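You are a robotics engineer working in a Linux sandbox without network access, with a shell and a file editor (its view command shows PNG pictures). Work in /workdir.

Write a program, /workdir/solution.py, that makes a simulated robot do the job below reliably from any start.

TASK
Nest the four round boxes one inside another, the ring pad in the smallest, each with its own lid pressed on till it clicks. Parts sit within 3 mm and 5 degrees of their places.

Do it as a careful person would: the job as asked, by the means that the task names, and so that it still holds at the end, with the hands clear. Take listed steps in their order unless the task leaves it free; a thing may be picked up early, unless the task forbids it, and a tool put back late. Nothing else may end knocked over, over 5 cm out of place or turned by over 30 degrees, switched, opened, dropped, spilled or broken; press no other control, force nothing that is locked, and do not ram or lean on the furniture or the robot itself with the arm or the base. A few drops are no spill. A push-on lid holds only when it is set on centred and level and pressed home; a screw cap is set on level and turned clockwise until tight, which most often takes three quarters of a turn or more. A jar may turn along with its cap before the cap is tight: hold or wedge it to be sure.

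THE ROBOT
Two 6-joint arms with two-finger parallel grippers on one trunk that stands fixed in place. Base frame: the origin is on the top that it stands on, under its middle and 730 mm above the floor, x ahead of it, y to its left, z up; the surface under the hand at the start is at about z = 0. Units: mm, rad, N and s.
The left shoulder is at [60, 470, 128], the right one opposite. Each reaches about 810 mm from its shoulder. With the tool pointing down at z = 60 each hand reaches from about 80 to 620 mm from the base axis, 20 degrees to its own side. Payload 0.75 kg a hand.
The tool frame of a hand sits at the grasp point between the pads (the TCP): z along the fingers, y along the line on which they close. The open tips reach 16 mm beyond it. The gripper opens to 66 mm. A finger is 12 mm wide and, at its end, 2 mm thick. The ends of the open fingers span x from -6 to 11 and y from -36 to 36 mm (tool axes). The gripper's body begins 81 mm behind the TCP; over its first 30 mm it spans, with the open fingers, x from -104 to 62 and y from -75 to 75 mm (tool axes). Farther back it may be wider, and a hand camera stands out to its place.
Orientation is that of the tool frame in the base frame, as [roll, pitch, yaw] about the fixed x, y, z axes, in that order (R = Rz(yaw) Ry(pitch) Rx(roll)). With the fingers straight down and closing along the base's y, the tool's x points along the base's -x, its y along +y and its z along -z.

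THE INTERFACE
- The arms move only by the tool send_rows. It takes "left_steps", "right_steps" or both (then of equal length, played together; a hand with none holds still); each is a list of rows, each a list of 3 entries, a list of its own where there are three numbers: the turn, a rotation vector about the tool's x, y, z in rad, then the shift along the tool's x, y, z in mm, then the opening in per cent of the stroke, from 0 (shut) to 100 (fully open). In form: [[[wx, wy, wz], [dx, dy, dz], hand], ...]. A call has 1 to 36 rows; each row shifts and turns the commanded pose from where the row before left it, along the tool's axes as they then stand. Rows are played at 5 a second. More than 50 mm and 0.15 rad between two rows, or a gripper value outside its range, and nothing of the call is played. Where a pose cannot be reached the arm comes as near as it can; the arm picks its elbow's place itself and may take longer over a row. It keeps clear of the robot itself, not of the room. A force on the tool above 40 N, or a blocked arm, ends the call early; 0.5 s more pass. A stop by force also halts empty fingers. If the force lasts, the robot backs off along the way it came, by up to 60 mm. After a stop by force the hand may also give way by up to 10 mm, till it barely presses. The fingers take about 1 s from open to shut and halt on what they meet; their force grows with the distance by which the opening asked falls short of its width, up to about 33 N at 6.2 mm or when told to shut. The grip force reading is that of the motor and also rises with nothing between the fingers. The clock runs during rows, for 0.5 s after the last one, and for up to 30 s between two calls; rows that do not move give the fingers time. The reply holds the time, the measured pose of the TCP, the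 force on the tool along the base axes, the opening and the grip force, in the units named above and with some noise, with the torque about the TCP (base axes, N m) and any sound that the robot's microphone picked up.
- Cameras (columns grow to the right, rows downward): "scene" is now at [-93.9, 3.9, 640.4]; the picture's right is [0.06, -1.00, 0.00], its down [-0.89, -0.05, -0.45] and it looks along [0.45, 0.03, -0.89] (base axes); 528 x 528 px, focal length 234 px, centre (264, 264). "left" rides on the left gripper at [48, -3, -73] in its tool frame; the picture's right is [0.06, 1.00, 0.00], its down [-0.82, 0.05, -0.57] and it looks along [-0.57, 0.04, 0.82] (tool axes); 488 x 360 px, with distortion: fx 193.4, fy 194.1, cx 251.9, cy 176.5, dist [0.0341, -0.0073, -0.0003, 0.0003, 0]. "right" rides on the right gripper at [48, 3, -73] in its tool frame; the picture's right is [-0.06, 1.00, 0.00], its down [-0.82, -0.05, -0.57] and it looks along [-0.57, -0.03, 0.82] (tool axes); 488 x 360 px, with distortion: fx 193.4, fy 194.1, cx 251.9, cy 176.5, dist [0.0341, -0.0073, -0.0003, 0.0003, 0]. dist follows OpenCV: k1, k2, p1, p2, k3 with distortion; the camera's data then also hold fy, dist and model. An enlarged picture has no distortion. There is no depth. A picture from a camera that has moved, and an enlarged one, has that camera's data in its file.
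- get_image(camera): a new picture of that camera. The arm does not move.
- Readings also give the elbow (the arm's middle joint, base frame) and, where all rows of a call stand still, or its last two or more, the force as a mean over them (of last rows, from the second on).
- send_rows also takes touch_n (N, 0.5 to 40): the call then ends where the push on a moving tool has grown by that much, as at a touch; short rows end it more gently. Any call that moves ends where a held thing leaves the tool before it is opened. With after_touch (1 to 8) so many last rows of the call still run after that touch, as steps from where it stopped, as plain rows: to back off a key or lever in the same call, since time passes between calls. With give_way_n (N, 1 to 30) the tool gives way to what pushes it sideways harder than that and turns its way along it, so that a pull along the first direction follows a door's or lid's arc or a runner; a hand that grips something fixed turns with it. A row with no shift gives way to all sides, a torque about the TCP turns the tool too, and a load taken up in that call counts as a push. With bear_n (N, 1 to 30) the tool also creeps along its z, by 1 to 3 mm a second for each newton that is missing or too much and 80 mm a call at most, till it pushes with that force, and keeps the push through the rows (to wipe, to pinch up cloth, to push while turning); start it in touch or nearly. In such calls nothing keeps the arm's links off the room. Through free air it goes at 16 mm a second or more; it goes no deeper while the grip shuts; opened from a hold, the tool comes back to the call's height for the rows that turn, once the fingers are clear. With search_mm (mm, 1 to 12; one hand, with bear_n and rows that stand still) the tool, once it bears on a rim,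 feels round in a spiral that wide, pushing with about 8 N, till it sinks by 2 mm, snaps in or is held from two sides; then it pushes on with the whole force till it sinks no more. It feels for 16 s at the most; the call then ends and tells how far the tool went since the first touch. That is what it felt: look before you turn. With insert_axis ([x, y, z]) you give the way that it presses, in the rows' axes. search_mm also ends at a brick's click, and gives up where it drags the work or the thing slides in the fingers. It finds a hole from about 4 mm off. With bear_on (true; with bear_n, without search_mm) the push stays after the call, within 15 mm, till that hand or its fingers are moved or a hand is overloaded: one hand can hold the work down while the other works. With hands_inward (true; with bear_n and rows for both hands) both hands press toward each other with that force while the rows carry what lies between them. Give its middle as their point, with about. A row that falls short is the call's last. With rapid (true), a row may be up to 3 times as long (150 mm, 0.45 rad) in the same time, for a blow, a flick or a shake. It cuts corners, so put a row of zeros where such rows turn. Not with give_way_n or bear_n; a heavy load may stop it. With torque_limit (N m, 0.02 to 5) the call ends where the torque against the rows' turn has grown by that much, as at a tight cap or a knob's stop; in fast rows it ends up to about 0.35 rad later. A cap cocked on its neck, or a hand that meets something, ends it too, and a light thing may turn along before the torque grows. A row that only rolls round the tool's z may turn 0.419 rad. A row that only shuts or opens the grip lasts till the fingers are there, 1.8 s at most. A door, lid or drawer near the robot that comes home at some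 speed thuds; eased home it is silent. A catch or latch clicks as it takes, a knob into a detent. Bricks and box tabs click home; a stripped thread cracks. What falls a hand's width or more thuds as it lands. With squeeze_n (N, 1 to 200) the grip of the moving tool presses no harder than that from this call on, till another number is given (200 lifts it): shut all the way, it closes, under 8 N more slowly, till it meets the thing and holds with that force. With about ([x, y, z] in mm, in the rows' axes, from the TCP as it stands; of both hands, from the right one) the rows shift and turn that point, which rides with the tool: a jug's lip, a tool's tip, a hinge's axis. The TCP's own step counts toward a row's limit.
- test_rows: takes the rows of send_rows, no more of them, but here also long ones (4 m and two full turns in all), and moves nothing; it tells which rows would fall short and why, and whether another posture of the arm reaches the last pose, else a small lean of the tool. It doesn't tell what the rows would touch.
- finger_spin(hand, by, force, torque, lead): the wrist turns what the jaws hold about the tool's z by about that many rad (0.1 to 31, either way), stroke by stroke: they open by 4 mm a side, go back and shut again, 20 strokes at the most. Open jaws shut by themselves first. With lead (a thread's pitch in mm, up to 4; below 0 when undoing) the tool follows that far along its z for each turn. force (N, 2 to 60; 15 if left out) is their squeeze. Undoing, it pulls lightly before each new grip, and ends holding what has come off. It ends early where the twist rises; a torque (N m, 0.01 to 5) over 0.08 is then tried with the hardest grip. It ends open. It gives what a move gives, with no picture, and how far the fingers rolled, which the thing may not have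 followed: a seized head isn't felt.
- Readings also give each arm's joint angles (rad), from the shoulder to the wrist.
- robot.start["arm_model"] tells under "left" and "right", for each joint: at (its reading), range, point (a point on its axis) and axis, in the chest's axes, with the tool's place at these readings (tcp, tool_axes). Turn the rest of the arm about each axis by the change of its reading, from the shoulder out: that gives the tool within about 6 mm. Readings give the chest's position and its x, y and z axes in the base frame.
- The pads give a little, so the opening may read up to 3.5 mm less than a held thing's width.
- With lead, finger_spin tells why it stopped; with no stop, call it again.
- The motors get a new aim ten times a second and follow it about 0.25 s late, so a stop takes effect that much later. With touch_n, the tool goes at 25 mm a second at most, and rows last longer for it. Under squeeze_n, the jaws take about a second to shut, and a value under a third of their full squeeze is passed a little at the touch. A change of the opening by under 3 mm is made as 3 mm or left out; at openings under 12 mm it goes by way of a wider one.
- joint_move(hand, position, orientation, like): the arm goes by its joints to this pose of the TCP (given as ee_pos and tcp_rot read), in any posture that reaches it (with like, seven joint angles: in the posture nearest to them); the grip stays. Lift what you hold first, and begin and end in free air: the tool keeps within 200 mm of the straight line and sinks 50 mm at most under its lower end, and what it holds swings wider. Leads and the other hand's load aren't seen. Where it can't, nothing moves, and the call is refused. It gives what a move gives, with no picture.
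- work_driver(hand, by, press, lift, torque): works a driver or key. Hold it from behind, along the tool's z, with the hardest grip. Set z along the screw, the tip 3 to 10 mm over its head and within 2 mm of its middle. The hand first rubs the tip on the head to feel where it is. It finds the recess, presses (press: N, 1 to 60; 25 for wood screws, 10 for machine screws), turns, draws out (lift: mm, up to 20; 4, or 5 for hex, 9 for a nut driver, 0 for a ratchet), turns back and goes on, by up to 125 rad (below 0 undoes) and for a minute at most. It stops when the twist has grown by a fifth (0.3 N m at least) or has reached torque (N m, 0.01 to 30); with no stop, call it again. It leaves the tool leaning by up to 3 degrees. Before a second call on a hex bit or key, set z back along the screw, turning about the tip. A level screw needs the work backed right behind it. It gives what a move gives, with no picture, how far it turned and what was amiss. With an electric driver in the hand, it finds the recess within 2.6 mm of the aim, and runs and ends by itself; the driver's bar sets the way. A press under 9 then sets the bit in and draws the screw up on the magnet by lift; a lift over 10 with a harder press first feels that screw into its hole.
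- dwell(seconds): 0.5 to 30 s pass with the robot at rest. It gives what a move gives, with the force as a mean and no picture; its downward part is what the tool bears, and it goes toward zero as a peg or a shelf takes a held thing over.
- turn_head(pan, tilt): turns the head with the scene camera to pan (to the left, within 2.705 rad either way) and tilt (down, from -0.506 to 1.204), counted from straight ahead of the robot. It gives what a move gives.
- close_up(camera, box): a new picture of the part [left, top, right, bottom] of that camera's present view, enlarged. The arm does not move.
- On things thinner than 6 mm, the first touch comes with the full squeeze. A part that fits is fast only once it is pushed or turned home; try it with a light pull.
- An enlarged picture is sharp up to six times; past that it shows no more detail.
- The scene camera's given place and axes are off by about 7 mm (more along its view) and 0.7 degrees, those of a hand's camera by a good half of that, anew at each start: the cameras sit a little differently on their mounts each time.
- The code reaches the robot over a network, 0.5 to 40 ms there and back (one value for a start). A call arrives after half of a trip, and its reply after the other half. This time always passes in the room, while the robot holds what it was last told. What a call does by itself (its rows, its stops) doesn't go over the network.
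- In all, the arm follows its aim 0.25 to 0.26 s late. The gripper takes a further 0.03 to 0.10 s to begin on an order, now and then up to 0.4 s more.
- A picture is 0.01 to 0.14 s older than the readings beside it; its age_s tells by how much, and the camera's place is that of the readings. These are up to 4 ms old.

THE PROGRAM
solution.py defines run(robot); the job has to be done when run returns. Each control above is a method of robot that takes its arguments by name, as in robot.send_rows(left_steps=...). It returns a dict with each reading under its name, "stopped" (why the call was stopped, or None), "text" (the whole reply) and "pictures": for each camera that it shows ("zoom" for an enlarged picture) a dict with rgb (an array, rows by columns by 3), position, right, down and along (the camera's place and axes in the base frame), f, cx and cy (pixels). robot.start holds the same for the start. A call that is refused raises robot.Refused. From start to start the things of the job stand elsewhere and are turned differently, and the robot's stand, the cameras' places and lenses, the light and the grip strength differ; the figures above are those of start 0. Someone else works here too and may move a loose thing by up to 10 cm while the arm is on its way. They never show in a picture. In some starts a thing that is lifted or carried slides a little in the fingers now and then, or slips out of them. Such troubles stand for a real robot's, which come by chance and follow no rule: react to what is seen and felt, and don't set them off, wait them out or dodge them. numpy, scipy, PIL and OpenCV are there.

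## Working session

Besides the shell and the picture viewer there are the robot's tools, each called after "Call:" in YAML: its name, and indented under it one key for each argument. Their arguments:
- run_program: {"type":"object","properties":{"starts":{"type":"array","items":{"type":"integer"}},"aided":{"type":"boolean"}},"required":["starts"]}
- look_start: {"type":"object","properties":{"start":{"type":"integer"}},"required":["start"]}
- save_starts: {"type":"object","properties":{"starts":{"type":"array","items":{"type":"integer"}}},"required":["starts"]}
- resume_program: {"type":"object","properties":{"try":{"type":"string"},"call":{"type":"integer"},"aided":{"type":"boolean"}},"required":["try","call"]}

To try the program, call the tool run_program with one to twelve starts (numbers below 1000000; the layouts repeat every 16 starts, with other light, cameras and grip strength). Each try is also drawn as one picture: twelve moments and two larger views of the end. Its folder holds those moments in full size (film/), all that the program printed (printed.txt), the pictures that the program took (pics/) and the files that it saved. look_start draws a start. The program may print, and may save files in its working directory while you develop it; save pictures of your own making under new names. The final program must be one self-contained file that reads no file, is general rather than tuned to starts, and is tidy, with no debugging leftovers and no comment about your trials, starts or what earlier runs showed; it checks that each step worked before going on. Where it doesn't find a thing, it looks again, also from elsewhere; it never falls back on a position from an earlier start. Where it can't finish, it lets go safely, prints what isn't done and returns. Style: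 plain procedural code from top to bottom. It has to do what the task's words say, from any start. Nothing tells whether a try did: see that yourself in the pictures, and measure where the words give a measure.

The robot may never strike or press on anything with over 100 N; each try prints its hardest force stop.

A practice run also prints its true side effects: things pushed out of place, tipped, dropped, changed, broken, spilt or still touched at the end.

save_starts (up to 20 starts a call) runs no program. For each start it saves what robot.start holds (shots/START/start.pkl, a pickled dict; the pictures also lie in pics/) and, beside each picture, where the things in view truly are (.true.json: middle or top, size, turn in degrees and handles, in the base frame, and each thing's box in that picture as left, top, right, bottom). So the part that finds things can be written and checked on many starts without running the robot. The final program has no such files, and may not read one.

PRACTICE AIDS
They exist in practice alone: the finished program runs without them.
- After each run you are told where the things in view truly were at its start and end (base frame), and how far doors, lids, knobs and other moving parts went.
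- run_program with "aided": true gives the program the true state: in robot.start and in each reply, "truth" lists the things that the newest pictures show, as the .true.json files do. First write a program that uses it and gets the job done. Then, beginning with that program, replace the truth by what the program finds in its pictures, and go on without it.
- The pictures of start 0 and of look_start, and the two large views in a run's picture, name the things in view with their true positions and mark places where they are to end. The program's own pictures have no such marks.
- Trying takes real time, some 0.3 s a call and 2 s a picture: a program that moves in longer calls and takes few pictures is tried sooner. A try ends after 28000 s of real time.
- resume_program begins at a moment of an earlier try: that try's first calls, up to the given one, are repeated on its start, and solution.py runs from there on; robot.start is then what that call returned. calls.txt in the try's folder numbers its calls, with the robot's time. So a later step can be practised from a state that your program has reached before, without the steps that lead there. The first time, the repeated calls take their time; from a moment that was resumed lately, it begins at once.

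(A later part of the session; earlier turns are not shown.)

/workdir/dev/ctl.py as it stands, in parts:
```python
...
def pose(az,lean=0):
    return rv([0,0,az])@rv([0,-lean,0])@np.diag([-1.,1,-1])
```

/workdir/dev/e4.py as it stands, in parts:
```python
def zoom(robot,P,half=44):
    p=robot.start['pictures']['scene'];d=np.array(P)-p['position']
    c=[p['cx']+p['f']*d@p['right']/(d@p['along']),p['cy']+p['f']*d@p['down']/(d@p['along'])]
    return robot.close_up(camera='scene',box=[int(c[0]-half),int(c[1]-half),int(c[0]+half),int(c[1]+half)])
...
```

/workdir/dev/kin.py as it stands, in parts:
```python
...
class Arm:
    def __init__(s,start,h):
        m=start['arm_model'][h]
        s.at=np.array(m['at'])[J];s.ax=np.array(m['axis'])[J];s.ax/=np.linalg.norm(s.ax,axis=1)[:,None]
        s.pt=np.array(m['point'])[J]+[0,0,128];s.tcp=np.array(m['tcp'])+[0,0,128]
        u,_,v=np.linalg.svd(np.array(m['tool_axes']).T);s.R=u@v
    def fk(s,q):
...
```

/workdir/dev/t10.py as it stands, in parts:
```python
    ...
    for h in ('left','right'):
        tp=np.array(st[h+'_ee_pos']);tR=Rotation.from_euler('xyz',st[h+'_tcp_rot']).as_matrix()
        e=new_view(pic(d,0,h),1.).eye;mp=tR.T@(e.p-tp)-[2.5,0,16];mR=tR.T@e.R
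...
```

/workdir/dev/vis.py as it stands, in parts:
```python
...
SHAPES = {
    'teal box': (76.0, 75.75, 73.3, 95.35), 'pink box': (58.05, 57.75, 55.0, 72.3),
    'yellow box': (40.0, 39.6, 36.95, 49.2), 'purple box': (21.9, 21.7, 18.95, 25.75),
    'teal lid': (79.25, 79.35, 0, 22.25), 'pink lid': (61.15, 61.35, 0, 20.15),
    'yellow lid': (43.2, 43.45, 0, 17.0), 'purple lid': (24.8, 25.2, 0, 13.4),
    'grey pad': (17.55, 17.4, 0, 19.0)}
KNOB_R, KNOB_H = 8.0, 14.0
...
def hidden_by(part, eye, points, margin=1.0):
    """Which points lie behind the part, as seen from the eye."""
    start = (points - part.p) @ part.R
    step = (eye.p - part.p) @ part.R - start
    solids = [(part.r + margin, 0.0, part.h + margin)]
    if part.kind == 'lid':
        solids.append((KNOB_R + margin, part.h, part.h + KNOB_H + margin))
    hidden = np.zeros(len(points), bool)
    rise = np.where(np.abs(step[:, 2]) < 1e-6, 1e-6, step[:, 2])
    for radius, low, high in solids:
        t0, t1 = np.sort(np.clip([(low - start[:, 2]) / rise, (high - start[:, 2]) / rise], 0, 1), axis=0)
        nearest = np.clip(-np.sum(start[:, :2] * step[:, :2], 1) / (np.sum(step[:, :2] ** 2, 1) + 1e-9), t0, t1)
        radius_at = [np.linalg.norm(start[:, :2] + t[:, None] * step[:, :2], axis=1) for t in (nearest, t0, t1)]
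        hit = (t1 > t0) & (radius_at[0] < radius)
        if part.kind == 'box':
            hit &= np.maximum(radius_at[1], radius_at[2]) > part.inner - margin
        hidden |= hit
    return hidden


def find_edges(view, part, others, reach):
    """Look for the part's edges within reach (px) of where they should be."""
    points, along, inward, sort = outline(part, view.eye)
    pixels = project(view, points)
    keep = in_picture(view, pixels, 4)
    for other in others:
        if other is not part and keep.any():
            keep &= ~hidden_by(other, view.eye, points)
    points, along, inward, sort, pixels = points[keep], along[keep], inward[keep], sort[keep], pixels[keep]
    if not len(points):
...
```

View /workdir/dev/m.png

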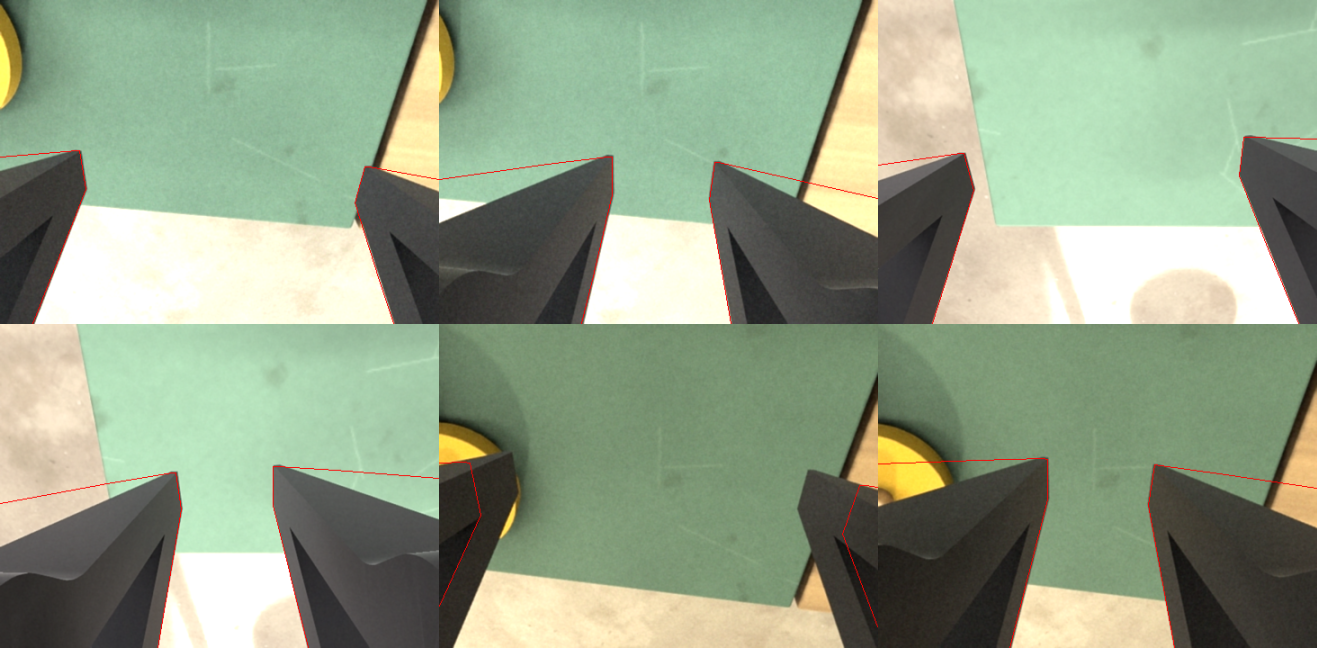

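```bash
mkdir -p /workdir/src; cd /workdir/src; cat > p1.py <<'E'
"""Nest four round boxes, the ring pad in the smallest, and press each lid on till it clicks.

One Kalman filter holds the poses of all parts, the pose of the scene camera and the errors of both arms.
Every picture updates it by the outlines of the parts. Lengths are in mm, angles in rad.
"""
from types import SimpleNamespace as Record

import cv2
import numpy as np
from scipy.linalg import block_diag
from scipy.spatial.transform import Rotation

UP = np.array([0.0, 0.0, 1.0])
BOARD = 9.0
FLOOR = 3.0
KNOB_R, KNOB_H = 8.0, 14.0
POST_R = 32.0
WOOD = np.array([1.0, 0.85, 0.6])
# Radius at the foot, radius at the top, inner radius, height.
SHAPES = {
    'teal box': (76.0, 75.75, 73.3, 95.35), 'pink box': (58.05, 57.75, 55.0, 72.3),
    'yellow box': (40.0, 39.6, 36.95, 49.2), 'purple box': (21.9, 21.7, 18.95, 25.75),
    'teal lid': (79.25, 79.35, 0, 22.25), 'pink lid': (61.15, 61.35, 0, 20.15),
    'yellow lid': (43.2, 43.45, 0, 17.0), 'purple lid': (24.8, 25.2, 0, 13.4),
    'grey pad': (17.55, 17.4, 0, 19.0)}
# Middle and spread of the hue in degrees, and the saturations between which the colour fades in.
COLOURS = {'teal': (183, 35, 0.15, 0.40), 'pink': (-10, 28, 0.12, 0.25), 'yellow': (43, 30, 0.35, 0.55),
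           'purple': (-78, 50, 0.08, 0.24), 'wood': (38, 18, 0.15, 0.22)}
JOINTS = [0, 1, 3, 4, 5, 6]
TIP = np.array([2.5, 0.0, 16.0])
WRIST = 216.0
REACH = 588.0
STROKE = 66.0
# Doubt about an arm: joint zeros, sag, base shift and turn, tool shift and turn, and what holds only nearby.
ARM_DOUBT = np.repeat([0.035, 0.015, 7.0, 0.01, 1.0, 0.008, 0.25, 0.001], [6, 4, 3, 3, 3, 3, 3, 3])


# ---------------------------------------------------------------- geometry

def turn(vector):
    return cv2.Rodrigues(np.array(vector, float))[0]


def turn_vector(matrix):
    return Rotation.from_matrix(matrix).as_rotvec()


def length(v):
    return np.linalg.norm(v, axis=-1)


def unit(v):
    return v / np.maximum(length(v), 1e-12)[..., None]


def level(v):
    return v * [1, 1, 0]


def angle_between(a, b):
    return np.arctan2(length(np.cross(a, b)), a @ b)


def turn_onto(a, b):
    return turn(unit(np.cross(a, b)) * angle_between(a, b))


def cross_matrix(v):
    return np.array([[0, -v[2], v[1]], [v[2], 0, -v[0]], [-v[1], v[0], 0]])


def nearest_rotation(columns):
    u, _, vt = np.linalg.svd(np.array(columns, float).T)
    return u @ vt


def ramp(x, low, high):
    return np.clip((x - low) / (high - low), 0, 1)


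def aim(bearing, lean=0.0):
    """Tool axes with the fingers pointing down and leaning towards the bearing."""
    return turn(bearing * UP) @ turn([0, -lean, 0]) @ np.diag([-1.0, 1.0, -1.0])


def twist_at(p, axes):
    """Turns shifts along the axes and turns about them at p into a motion about the origin."""
    twist = np.zeros((6, 6))
    twist[:3, :3] = twist[3:, 3:] = axes
    twist[:3, 3:] = cross_matrix(p) @ axes
    return twist


def finger_points(gap, side, taper=0.37, last=84):
    """Edges of a finger, from the point midway between the tips, in tool axes."""
    back = np.arange(0, last + 1, 7.0)
    inner = [np.c_[x * np.minimum(5 + 0.37 * back, 29), side * (gap / 2 + 0.1 * back), -back] for x in (-1, 1)]
    outer = [np.c_[x * np.minimum(5 + taper * back, 29), side * (gap / 2 + np.minimum(1 + 0.42 * back, 26)), -back]
             for x in (-1, 1)]
    return np.vstack(inner + outer)


def body_points():
    """The gripper's rail, camera and camera mount, from the point midway between the tips."""
    rail = [(x, y, z) for x in (-33, 0, 33) for y in np.linspace(-75, 75, 7) for z in (-84, -120)]
    cameras = [(x, y, z) for x, low in ((60, -86), (-70, -95), (-106, -95)) for y in (-24, 0, 24) for z in (low, -150)]
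    return np.array(rail + cameras, float)


# ---------------------------------------------------------------- the arms' model

def read_pose(hand, q):
    """The TCP, the tool's axes, and the joints' axes and places, as the motors tell them."""
    R, shift, axes, points = np.eye(3), np.zeros(3), [], []
    for axis, point, angle in zip(hand.axes, hand.points, q - hand.at):
        axes.append(R @ axis)
        points.append(R @ point + shift)
        step = turn(axis * angle)
        shift = R @ (point - step @ point) + shift
        R = R @ step
    return R @ hand.tcp + shift, R @ hand.tool, np.array(axes), np.array(points)


def weight_levers(hand, q):
    p, _, axes, points = read_pose(hand, q)
    return np.cross(axes[1:5], np.array([points[4], points[4], p, p]) - points[1:5])[:, 2] / 400


def true_pose(hand, q):
    """Like read_pose, but for the point between the fingertips and with the arm's errors as far as known."""
    e = hand.errors
    p, R, axes, points = read_pose(hand, q + e[:6] + np.r_[0, e[6:10] * weight_levers(hand, q), 0])
    base = turn(e[13:16])
    shift = hand.shoulder - base @ hand.shoulder + e[10:13]
    return (base @ (p + R @ (TIP + e[16:19])) + shift + e[22:25], turn(e[25:28]) @ base @ R @ turn(e[19:22]),
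            axes @ base.T, points @ base.T + shift)


def jacobian(p, axes, points):
    return np.vstack([np.cross(axes, p - points).T, axes.T])


def solve(pose_of, hand, p, R, q):
    """Joint angles near q that give this pose."""
    for _ in range(40):
        p_now, R_now, axes, points = pose_of(hand, q)
        step = np.linalg.solve(jacobian(p_now, axes, points), np.r_[p - p_now, turn_vector(R @ R_now.T)])
        q = q + step / max(1, np.abs(step).max() / 0.3)
        q[2] = max(q[2], 0.06)
        if np.abs(step).max() < 2e-5:
            break
    return q


# ---------------------------------------------------------------- the filter

def new_slot(world, doubt):
    start = len(world.state)
    world.state = np.r_[world.state, np.zeros(len(doubt))]
    world.cov = block_diag(world.cov, np.diag(np.square(doubt)))
    return slice(start, len(world.state))


def loosen(world, thing, doubt):
    """Forget how well the thing's pose was known."""
    world.cov[thing.slot, :] = world.cov[:, thing.slot] = 0
    world.cov[thing.slot, thing.slot] = np.diag(np.square(doubt))


def put(world, thing, p, R, doubt, holder=None):
    """Give a thing a new pose, from now on at rest or fixed to the holder."""
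    if holder is not None:
        p, R = holder.R.T @ (p - holder.p), holder.R.T @ R
    thing.holder, thing.base = holder, R
    world.state[thing.slot] = np.r_[p, 0, 0, 0]
    loosen(world, thing, doubt)
    refresh(world)


def pin(world, thing, entry, value, doubt):
    """Tell the filter one entry of a thing's pose."""
    i = thing.slot.start + entry
    gain = world.cov[:, i] / (world.cov[i, i] + doubt ** 2)
    world.state = world.state + gain * (value - world.state[i])
    world.cov = world.cov - np.outer(gain, world.cov[i])
    refresh(world)


def refresh(world):
    """Work out every pose from the filter's state, and how it changes with the state."""
    for hand in world.hands:
        hand.errors = world.state[hand.slot]
        hand.p, hand.R, axes, hand.joints = true_pose(hand, hand.q)
        joints = jacobian(np.zeros(3), axes, hand.joints)
        hand.twist = np.zeros((6, len(world.state)))
        hand.twist[:, hand.slot] = np.hstack([joints, joints[:, 1:5] * weight_levers(hand, hand.q),
                                              twist_at(hand.shoulder, np.eye(3)), twist_at(hand.p, hand.R),
                                              twist_at(hand.p, np.eye(3))])
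        hand.eye.p, hand.eye.R = hand.p + hand.R @ hand.mount.p, hand.R @ hand.mount.R
        hand.eye.twist = hand.twist
    for thing in [world.eye, *world.parts.values()]:
        state, holder = world.state[thing.slot], thing.holder
        thing.p, thing.R = state[:3].copy(), turn(state[3:]) @ thing.base
        thing.twist = np.zeros((6, len(world.state)))
        if holder is not None:
            thing.p, thing.R = holder.p + holder.R @ thing.p, holder.R @ thing.R
            thing.twist += holder.twist
        thing.twist[:, thing.slot] = twist_at(thing.p, np.eye(3) if holder is None else holder.R)


def new_part(world, name):
    colour, kind = name.split()
    r, top, inner, h = SHAPES[name]
    return Record(name=name, colour=colour, kind=kind, r=r, top=top, inner=inner, h=h, under=0.0, known=False,
                  within=None, holder=None, base=np.eye(3), slot=new_slot(world, np.ones(6)))


def new_hand(world, name):
    start = world.robot.start
    model, chest = start['arm_model'][name], np.array(start['chest position'])
    points = np.array(model['point'])[JOINTS] + chest
    p = np.array(start[name + '_ee_pos'])
    R = Rotation.from_euler('xyz', start[name + '_tcp_rot']).as_matrix()
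    eye = given_eye(start['pictures'][name])
    return Record(name=name, axes=unit(np.array(model['axis'])[JOINTS]), points=points, shoulder=points[1],
                  at=np.array(model['at'])[JOINTS], q=np.array(model['at'])[JOINTS],
                  tcp=np.array(model['tcp']) + chest, tool=nearest_rotation(model['tool_axes']),
                  mount=Record(p=R.T @ (eye.p - p) - TIP, R=R.T @ eye.R), eye=Record(name=name),
                  slot=new_slot(world, ARM_DOUBT), opening=STROKE, gap=STROKE, load=None, parked=False,
                  friction=new_friction())


def new_world(robot):
    world = Record(robot=robot, state=np.zeros(0), cov=np.zeros((0, 0)), gains={}, sounds='')
    world.hands = [new_hand(world, name) for name in ('left', 'right')]
    world.parts = {name: new_part(world, name) for name in SHAPES}
    world.eye = Record(name='scene', slot=new_slot(world, np.ones(6)))
    eye = given_eye(robot.start['pictures']['scene'])
    put(world, world.eye, eye.p, eye.R, [6, 6, 7, 0.01, 0.01, 0.01])
    return world


def known_parts(world):
    return [part for part in world.parts.values() if part.known]


# ---------------------------------------------------------------- pictures

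def given_eye(picture):
    return Record(p=np.array(picture['position'], float),
                  R=nearest_rotation([picture['right'], picture['down'], picture['along']]))


def hue_and_saturation(rgb):
    a = rgb[..., 0] - (rgb[..., 1] + rgb[..., 2]) / 2
    b = (rgb[..., 1] - rgb[..., 2]) * 0.866
    return np.degrees(np.arctan2(b, a)), np.hypot(a, b) / (rgb.max(-1) + 12)


def white_balance(rgb):
    """Gains that give the wooden board its usual colour, or None if too little of it shows."""
    rgb = cv2.GaussianBlur(rgb.astype(np.float32), (0, 0), 1.5)
    hue, saturation = hue_and_saturation(rgb)
    wood = (hue > 27) & (hue < 50) & (saturation > 0.21) & (saturation < 0.42) & (rgb[..., 0] > 80)
    if wood.sum() < 8000:
        return None
    gain = WOOD / np.median(rgb[wood] / rgb[wood][:, :1], axis=0)
    return (gain / gain.mean()).astype(np.float32)


def likeness(rgb, colour):
    hue, saturation = hue_and_saturation(rgb)
    if colour == 'grey':
        warm = np.maximum(ramp(np.abs(hue - 40), 85, 45), ramp(saturation, 0.12, 0.07))
        return ramp(saturation, 0.25, 0.15) * warm * ramp(rgb.max(-1), 45, 70)
    middle, spread, low, high = COLOURS[colour]
    off = np.abs((hue - middle + 180) % 360 - 180)
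    return ramp(off, 1.3 * spread, 0.6 * spread) * ramp(saturation, low, high)


def new_view(picture, eye, gain=1.0):
    dist = picture.get('dist')
    return Record(eye=eye, rgb=cv2.GaussianBlur(picture['rgb'].astype(np.float32), (0, 0), 0.6) * gain,
                  f=np.array([picture['f'], picture.get('fy', picture['f'])]),
                  centre=np.array([picture['cx'], picture['cy']]) - 0.5,
                  dist=np.zeros(5) if dist is None else np.array(dist))


def project(view, points):
    local = (points - view.eye.p) @ view.eye.R
    xy = local[..., :2] / np.maximum(local[..., 2:], 1.0)
    k1, k2, p1, p2, _ = view.dist
    x, y = xy[..., 0], xy[..., 1]
    rr = np.minimum(x * x + y * y, 3.5)
    radial = 1 + k1 * rr + k2 * rr * rr
    bent = np.stack([x * radial + 2 * p1 * x * y + p2 * (rr + 2 * x * x),
                     y * radial + p1 * (rr + 2 * y * y) + 2 * p2 * x * y], -1)
    return bent * view.f + view.centre


def sample(image, pixels):
    pixels = pixels.astype(np.float32)
    return cv2.remap(image, pixels[..., 0], pixels[..., 1], cv2.INTER_LINEAR, borderMode=cv2.BORDER_REPLICATE)


def fill_hull(mask, pixels):
    corners = cv2.convexHull(np.round(pixels.clip(-5000, 5000) * 16).astype(np.int32))
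    cv2.fillConvexPoly(mask, corners, 255, cv2.LINE_AA, 4)


def robot_mask(world, view):
    """Where the robot itself, or the picture's border, hides the scene."""
    mask = np.zeros(view.rgb.shape[:2], np.uint8)
    cube = np.array([(x, y, z) for x in (-1, 1) for y in (-1, 1) for z in (-1, 1)])
    for hand in world.hands:
        own = view.eye is hand.eye
        solids = [finger_points(hand.gap, side, 0.2, 70 if own else 84) @ hand.R.T + hand.p for side in (-1, 1)]
        if not own:
            wrist, elbow = hand.joints[4], hand.joints[2]
            solids += [body_points() @ hand.R.T + hand.p, np.vstack([wrist + 25 * cube, elbow + 25 * cube]),
                       np.vstack([wrist + 30 * cube, hand.p - 130 * hand.R[:, 2] + 30 * cube])]
        for points in solids:
            if own or np.all((points - view.eye.p) @ view.eye.R[:, 2] > 10):
                fill_hull(mask, project(view, points))
    mask[[0, -1]] = mask[:, [0, -1]] = 255
    return cv2.dilate(mask, np.ones((9, 9))).astype(np.float32) / 255


def take(world, eye, points=None):
    """A new view from this eye, enlarged to the part of it that shows the points."""
    whole = new_view(world.robot.start['pictures'][eye.name], eye)
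    size = np.array(whole.rgb.shape[1::-1])
    share = 1.0
    if points is not None:
        pixels = project(whole, points).clip(0, size)
        share = max(np.max((np.ptp(pixels, axis=0) + 6) / size), 1 / 6)
    if share > 0.7:
        picture = world.robot.get_image(camera=eye.name)['pictures'][eye.name]
    else:
        corner = np.clip((pixels.min(0) + pixels.max(0) - share * size) / 2, 0, (1 - share) * size)
        box = np.r_[corner, corner + share * size].round().astype(int).tolist()
        picture = world.robot.close_up(camera=eye.name, box=box)['pictures']['zoom']
    if world.gains.get(eye.name) is None:
        world.gains[eye.name] = white_balance(picture['rgb'])
    view = new_view(picture, eye, 1.0 if world.gains[eye.name] is None else world.gains[eye.name])
    view.hidden = robot_mask(world, view)
    return view


def around(part, margin):
    """Points that enclose a part."""
    angle = np.arange(12) * np.pi / 6
    ring = np.c_[np.cos(angle), np.sin(angle), 0 * angle] * (part.r + margin)
    return np.vstack([ring - margin / 2 * UP, ring + (part.h + margin / 2) * UP]) @ part.R.T + part.p


# ---------------------------------------------------------------- outlines

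def outline(part, eye, count=120):
    """Visible edge points, their directions, steps towards the coloured side, and whether each is a lid's trim."""
    axis = part.R[:, 2]
    angle = np.linspace(0, 2 * np.pi, count, endpoint=False)
    out = np.outer(np.cos(angle), part.R[:, 0]) + np.outer(np.sin(angle), part.R[:, 1])
    along = np.cross(axis, out)
    facing = np.sum(out * unit(eye.p - part.p - part.r * out), axis=1)
    top = part.p + part.h * axis
    back, front = facing < -0.02, facing > 0.05
    pieces = [(top + part.top * out[back], along[back], -out[back], False),
              (part.p + part.r * out[front], along[front], axis + 0 * out[front], False)]
    if part.kind == 'box':
        pieces.append((top + part.inner * out, along, out, False))
    if part.kind == 'lid':
        pieces.append((top + part.top * out[front], along[front], -out[front], True))
    sight = eye.p - part.p
    sight = sight - axis * (sight @ axis)
    if length(sight) > 1.2 * part.r:
        heights = np.linspace(0.1, 0.9, max(3, int(part.h / part.r * count / 9)))[:, None] * part.h
        cos = part.r / length(sight)
        for side in (-1, 1):
            normal = cos * unit(sight) + side * np.sqrt(1 - cos * cos) * np.cross(axis, unit(sight))
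            pieces.append((part.p + part.r * normal + heights * axis, axis + 0 * heights, 0 * heights - normal, False))
    trim = np.concatenate([np.full(len(piece[0]), piece[3]) for piece in pieces])
    return [np.concatenate([piece[i] for piece in pieces]) for i in range(3)] + [trim]


def hidden_by(part, eye, points, knob_only=False, margin=1.0):
    """Which points lie behind the part, as seen from the eye."""
    start = (points - part.p) @ part.R
    step = (eye.p - part.p) @ part.R - start
    solids = [] if knob_only else [(part.r + margin, -part.under, part.h + margin)]
    if part.kind == 'lid':
        solids.append((KNOB_R + margin, part.h, part.h + KNOB_H + margin))
    hidden = np.zeros(len(points), bool)
    rise = np.where(np.abs(step[:, 2]) < 1e-6, 1e-6, step[:, 2])
    for radius, low, high in solids:
        t0, t1 = np.sort(np.clip([(low - start[:, 2]) / rise, (high - start[:, 2]) / rise], 0, 1), axis=0)
        nearest = np.clip(-np.sum(start[:, :2] * step[:, :2], 1) / (length(step[:, :2]) ** 2 + 1e-9), t0, t1)
        least, first, last = [length(start[:, :2] + t[:, None] * step[:, :2]) for t in (nearest, t0, t1)]
        hit = (t1 > t0) & (least < radius)
        hidden |= hit & (np.maximum(first, last) > part.inner - margin) if part.kind == 'box' else hit
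    return hidden


def find_edges(view, part, others, reach):
    """Look for the part's edges within reach (px) of where they should be."""
    points, along, inward, trim = outline(part, view.eye)
    pixels = project(view, points)
    keep = sample(view.hidden, pixels[None])[0] < 0.1
    for other in others:
        if keep.any():
            keep &= ~hidden_by(other, view.eye, points, other is part)
    if not keep.any():
        return None
    points, along, inward, trim, pixels = points[keep], along[keep], inward[keep], trim[keep], pixels[keep]
    tangent = unit(project(view, points + 0.1 * along) - pixels)
    normal = tangent[:, ::-1] * [1, -1]
    normal *= -np.sign(np.sum(normal * (project(view, points + 0.1 * inward) - pixels), 1))[:, None]
    slope = np.stack([np.sum(normal * (project(view, points + 0.1 * e) - pixels), 1) for e in np.eye(3)], 1) / 0.1
    steps = np.arange(-reach - 4, reach + 4.01, 0.5)
    line = pixels[:, None] + steps[:, None] * normal[:, None]
    strips = [sample(view.rgb, line + k * tangent[:, None]) for k in (-1.5, 0, 1.5)]
    profile = sum(strips) / 3
    like = likeness(profile, part.colour)
    change = np.pad(length(profile[:, 2:] - profile[:, :-2]) / (profile[:, 1:-1].mean(2) + 30), ((0, 0), (1, 1)))
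    inside = np.maximum(np.roll(like, 3, 1), np.roll(like, 5, 1))
    outside = np.minimum(np.roll(like, -3, 1), np.roll(like, -5, 1))
    drop = np.where(trim[:, None], np.minimum(np.roll(like, 6, 1), np.roll(like, -7, 1)), inside - outside)
    strength = cv2.blur(change, (3, 1)) * (sample(view.hidden, line) < 0.5)
    best = (drop.clip(0) * strength * (np.abs(steps) <= reach) / (1 + (steps / reach) ** 2)).argmax(1)
    rows = np.arange(len(best))
    window = rows[:, None], (best[:, None] + np.arange(-4, 5)).clip(0, len(steps) - 1)
    weight = change[window] ** 2
    offset = np.sum(weight * steps[window[1]], 1) / (weight.sum(1) + 1e-9)
    across = length(strips[0] - strips[2]) / 3 / (profile.mean(2) + 30)
    good = (drop[rows, best] > 0.35) & (strength[rows, best] > 0.03)
    good &= across[window].sum(1) < 0.55 * change[window].sum(1)
    motion = np.hstack([slope, np.cross(points, slope)])[good] @ (part.twist - view.eye.twist)
    return Record(part=part, expected=len(points), motion=motion, offset=offset[good],
                  view=view, pixels=pixels[good], normal=normal[good],  # trace(
                  noise=np.hypot(1.0, 0.7 * length(slope[good])))


def fit(world, views, parts, reaches):
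    """Update the filter till the parts' outlines meet the edges. Notes for each part how many of them do."""
    prior, stiffness = world.state.copy(), np.linalg.inv(world.cov)
    for reach in reaches:
        found = [find_edges(view, part, known_parts(world), reach) for view in views for part in parts]
        found = [edges for edges in found if edges is not None]
        motion = np.vstack([np.zeros((0, len(prior)))] + [edges.motion for edges in found])
        offset = np.concatenate([[]] + [edges.offset for edges in found])
        noise = np.concatenate([[]] + [edges.noise for edges in found])
        step = np.zeros(len(prior))
        for scale in np.geomspace(reach, max(reach / 8, 0.6), 6):
            weight = 1 / (noise * (1 + ((offset - motion @ step) / scale) ** 2)) ** 2
            information = motion.T @ (motion * weight[:, None]) + stiffness
            step = np.linalg.solve(information, motion.T @ (weight * offset) - stiffness @ (world.state - prior))
        world.state = world.state + step
        refresh(world)
    cov = np.linalg.inv(information)
    world.cov = (cov + cov.T) / 2
    for part in parts:
        own = [edges for edges in found if edges.part is part]
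        part.expected = sum(edges.expected for edges in own)
        part.met = sum(np.sum(np.abs(edges.offset - edges.motion @ step) < 0.9) for edges in own)
    trace_fit(world, views, parts, found, step)


# ---------------------------------------------------------------- finding things

def template(part, towards):
    """For feet seen from these directions: points that have the part's colour, and points that have not."""
    def ring(radius, height, half_angle, count, side=1):
        angle = np.linspace(-half_angle, half_angle, count)
        return np.c_[side * radius * np.cos(angle), radius * np.sin(angle), np.full(count, height)]
    plain = [ring(part.r + 5, 0, 1.3, 8), ring(part.r + 5, part.h, 1.3, 8, -1)]
    if part.kind == 'box':
        coloured = [ring(part.r, share * part.h, 1.2, 7) for share in (0.2, 0.5, 0.8)]
        coloured.append(ring(part.r - 1.5, part.h, 1.4, 5, -1))
        plain += [ring(0.7 * part.r, part.h, 2.8, 9), ring(0.3 * part.r, part.h, 2.4, 4)]
    else:
        coloured = [ring(0.85 * part.r, part.h, 2.9, 14), ring(0.55 * part.r, part.h, 2.0, 6),
                    ring(part.r, part.h / 2, 1.2, 5)]
    axes = np.stack([towards, np.cross(UP, towards), UP + 0 * towards], 1)
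    return np.vstack(coloured) @ axes, np.vstack(plain) @ axes


def candidates(world, views, part):
    """The likeliest places of a part that stands free."""
    feet = np.mgrid[40:660:5.0, -520:520:5.0, BOARD:BOARD + 1].reshape(3, -1).T
    others = [other for other in known_parts(world) if other is not part]
    for other in others:
        feet = feet[length(level(feet - other.p)) > other.r + part.r - 12]
    feet = feet[length(level(feet)) > POST_R + 20 + part.r]
    best = np.zeros(len(feet))
    for view in views:
        like = likeness(view.rgb, part.colour).astype(np.float32)
        covered = np.zeros(like.shape, np.uint8)
        for other in others:
            if np.all((around(other, 1) - view.eye.p) @ view.eye.R[:, 2] > 10):
                fill_hull(covered, project(view, around(other, 1)))
        clear = (1 - view.hidden) * np.where(covered > 0, like * all(o.colour != part.colour for o in others), 1)
        if part.kind == 'pad':
            clear *= covered == 0
        layers = np.dstack([like * clear, clear]).astype(np.float32)
        near = sample(cv2.dilate(layers[..., 0], np.ones((25, 25))), project(view, feet + [0, 0, part.h / 2])[:, None])
        near = np.nonzero((near[:, 0] > 0.5) | (part.kind == 'box'))[0]
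        if len(near):
            shares = []
            for points in template(part, unit(level(view.eye.p - feet[near]))):
                seen = sample(layers, project(view, feet[near, None] + points))
                shares.append(seen[..., 0].sum(1) / (seen[..., 1].sum(1) + 2))
            best[near] = np.maximum(best[near], shares[0] - shares[1])
    places = []
    while len(places) < 3 and best.max() > 0.2:
        places.append(feet[best.argmax()])
        best[length(feet - places[-1]) < 0.6 * part.r] = 0
    return places


def is_seen(part):
    return part.met >= max(25, 0.45 * part.expected)


def is_missed(part):
    return part.expected >= 40 and part.met < 0.35 * part.expected


def search(world, views, part):
    """Find a part anew, and tell whether that worked."""
    saved, best = (world.state.copy(), world.cov.copy(), part.holder, part.base, part.known), None
    for place in candidates(world, views, part):
        world.state, world.cov, part.known = saved[0].copy(), saved[1].copy(), True
        put(world, part, place + part.under * UP, np.eye(3), [8, 8, 2.5, 0.12, 0.12, 0.001])
        fit(world, views, [part], (16, 12, 8, 6, 4, 3, 2))
        if is_seen(part) and (best is None or part.met > best[0]):
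            best = part.met, world.state, world.cov
        if part.met > 0.7 * part.expected > 30:
            break
    if best is None:
        world.state, world.cov, part.holder, part.base, part.known = saved
    else:
        _, world.state, world.cov = best
        part.within = None
    refresh(world)
    return best is not None


def observe(world, views, reaches=(10, 5, 3, 2)):
    """Update everything from the views. Gives the parts that are not where they were thought to be."""
    parts = known_parts(world)
    for part in parts:
        world.cov[part.slot, part.slot] += np.diag(np.square([0.05] * 3 + [0.0005] * 3))
    state, cov = world.state.copy(), world.cov.copy()
    fit(world, views, parts, reaches)
    missed = [part for part in parts if is_missed(part)]
    if missed:
        world.state, world.cov = state, cov
        refresh(world)
        fit(world, views, [part for part in parts if all(part is not other for other in missed)], reaches)
    return missed


def survey(world):
    """Check the whole table with the scene camera, and search for what has moved or is not yet found."""
    views = [take(world, world.eye, np.array([(x, side * y, 0) for x in (80, 560) for y in (-15, 440)]))
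             for side in (1, -1)]
    missed = observe(world, views)
    for part in missed:
        part.known = part.holder is not None or part.within is not None
    for part in list(world.parts.values()):
        if not part.known:
            search(world, views, part)
    return views
E
```

```text
(no output)
```

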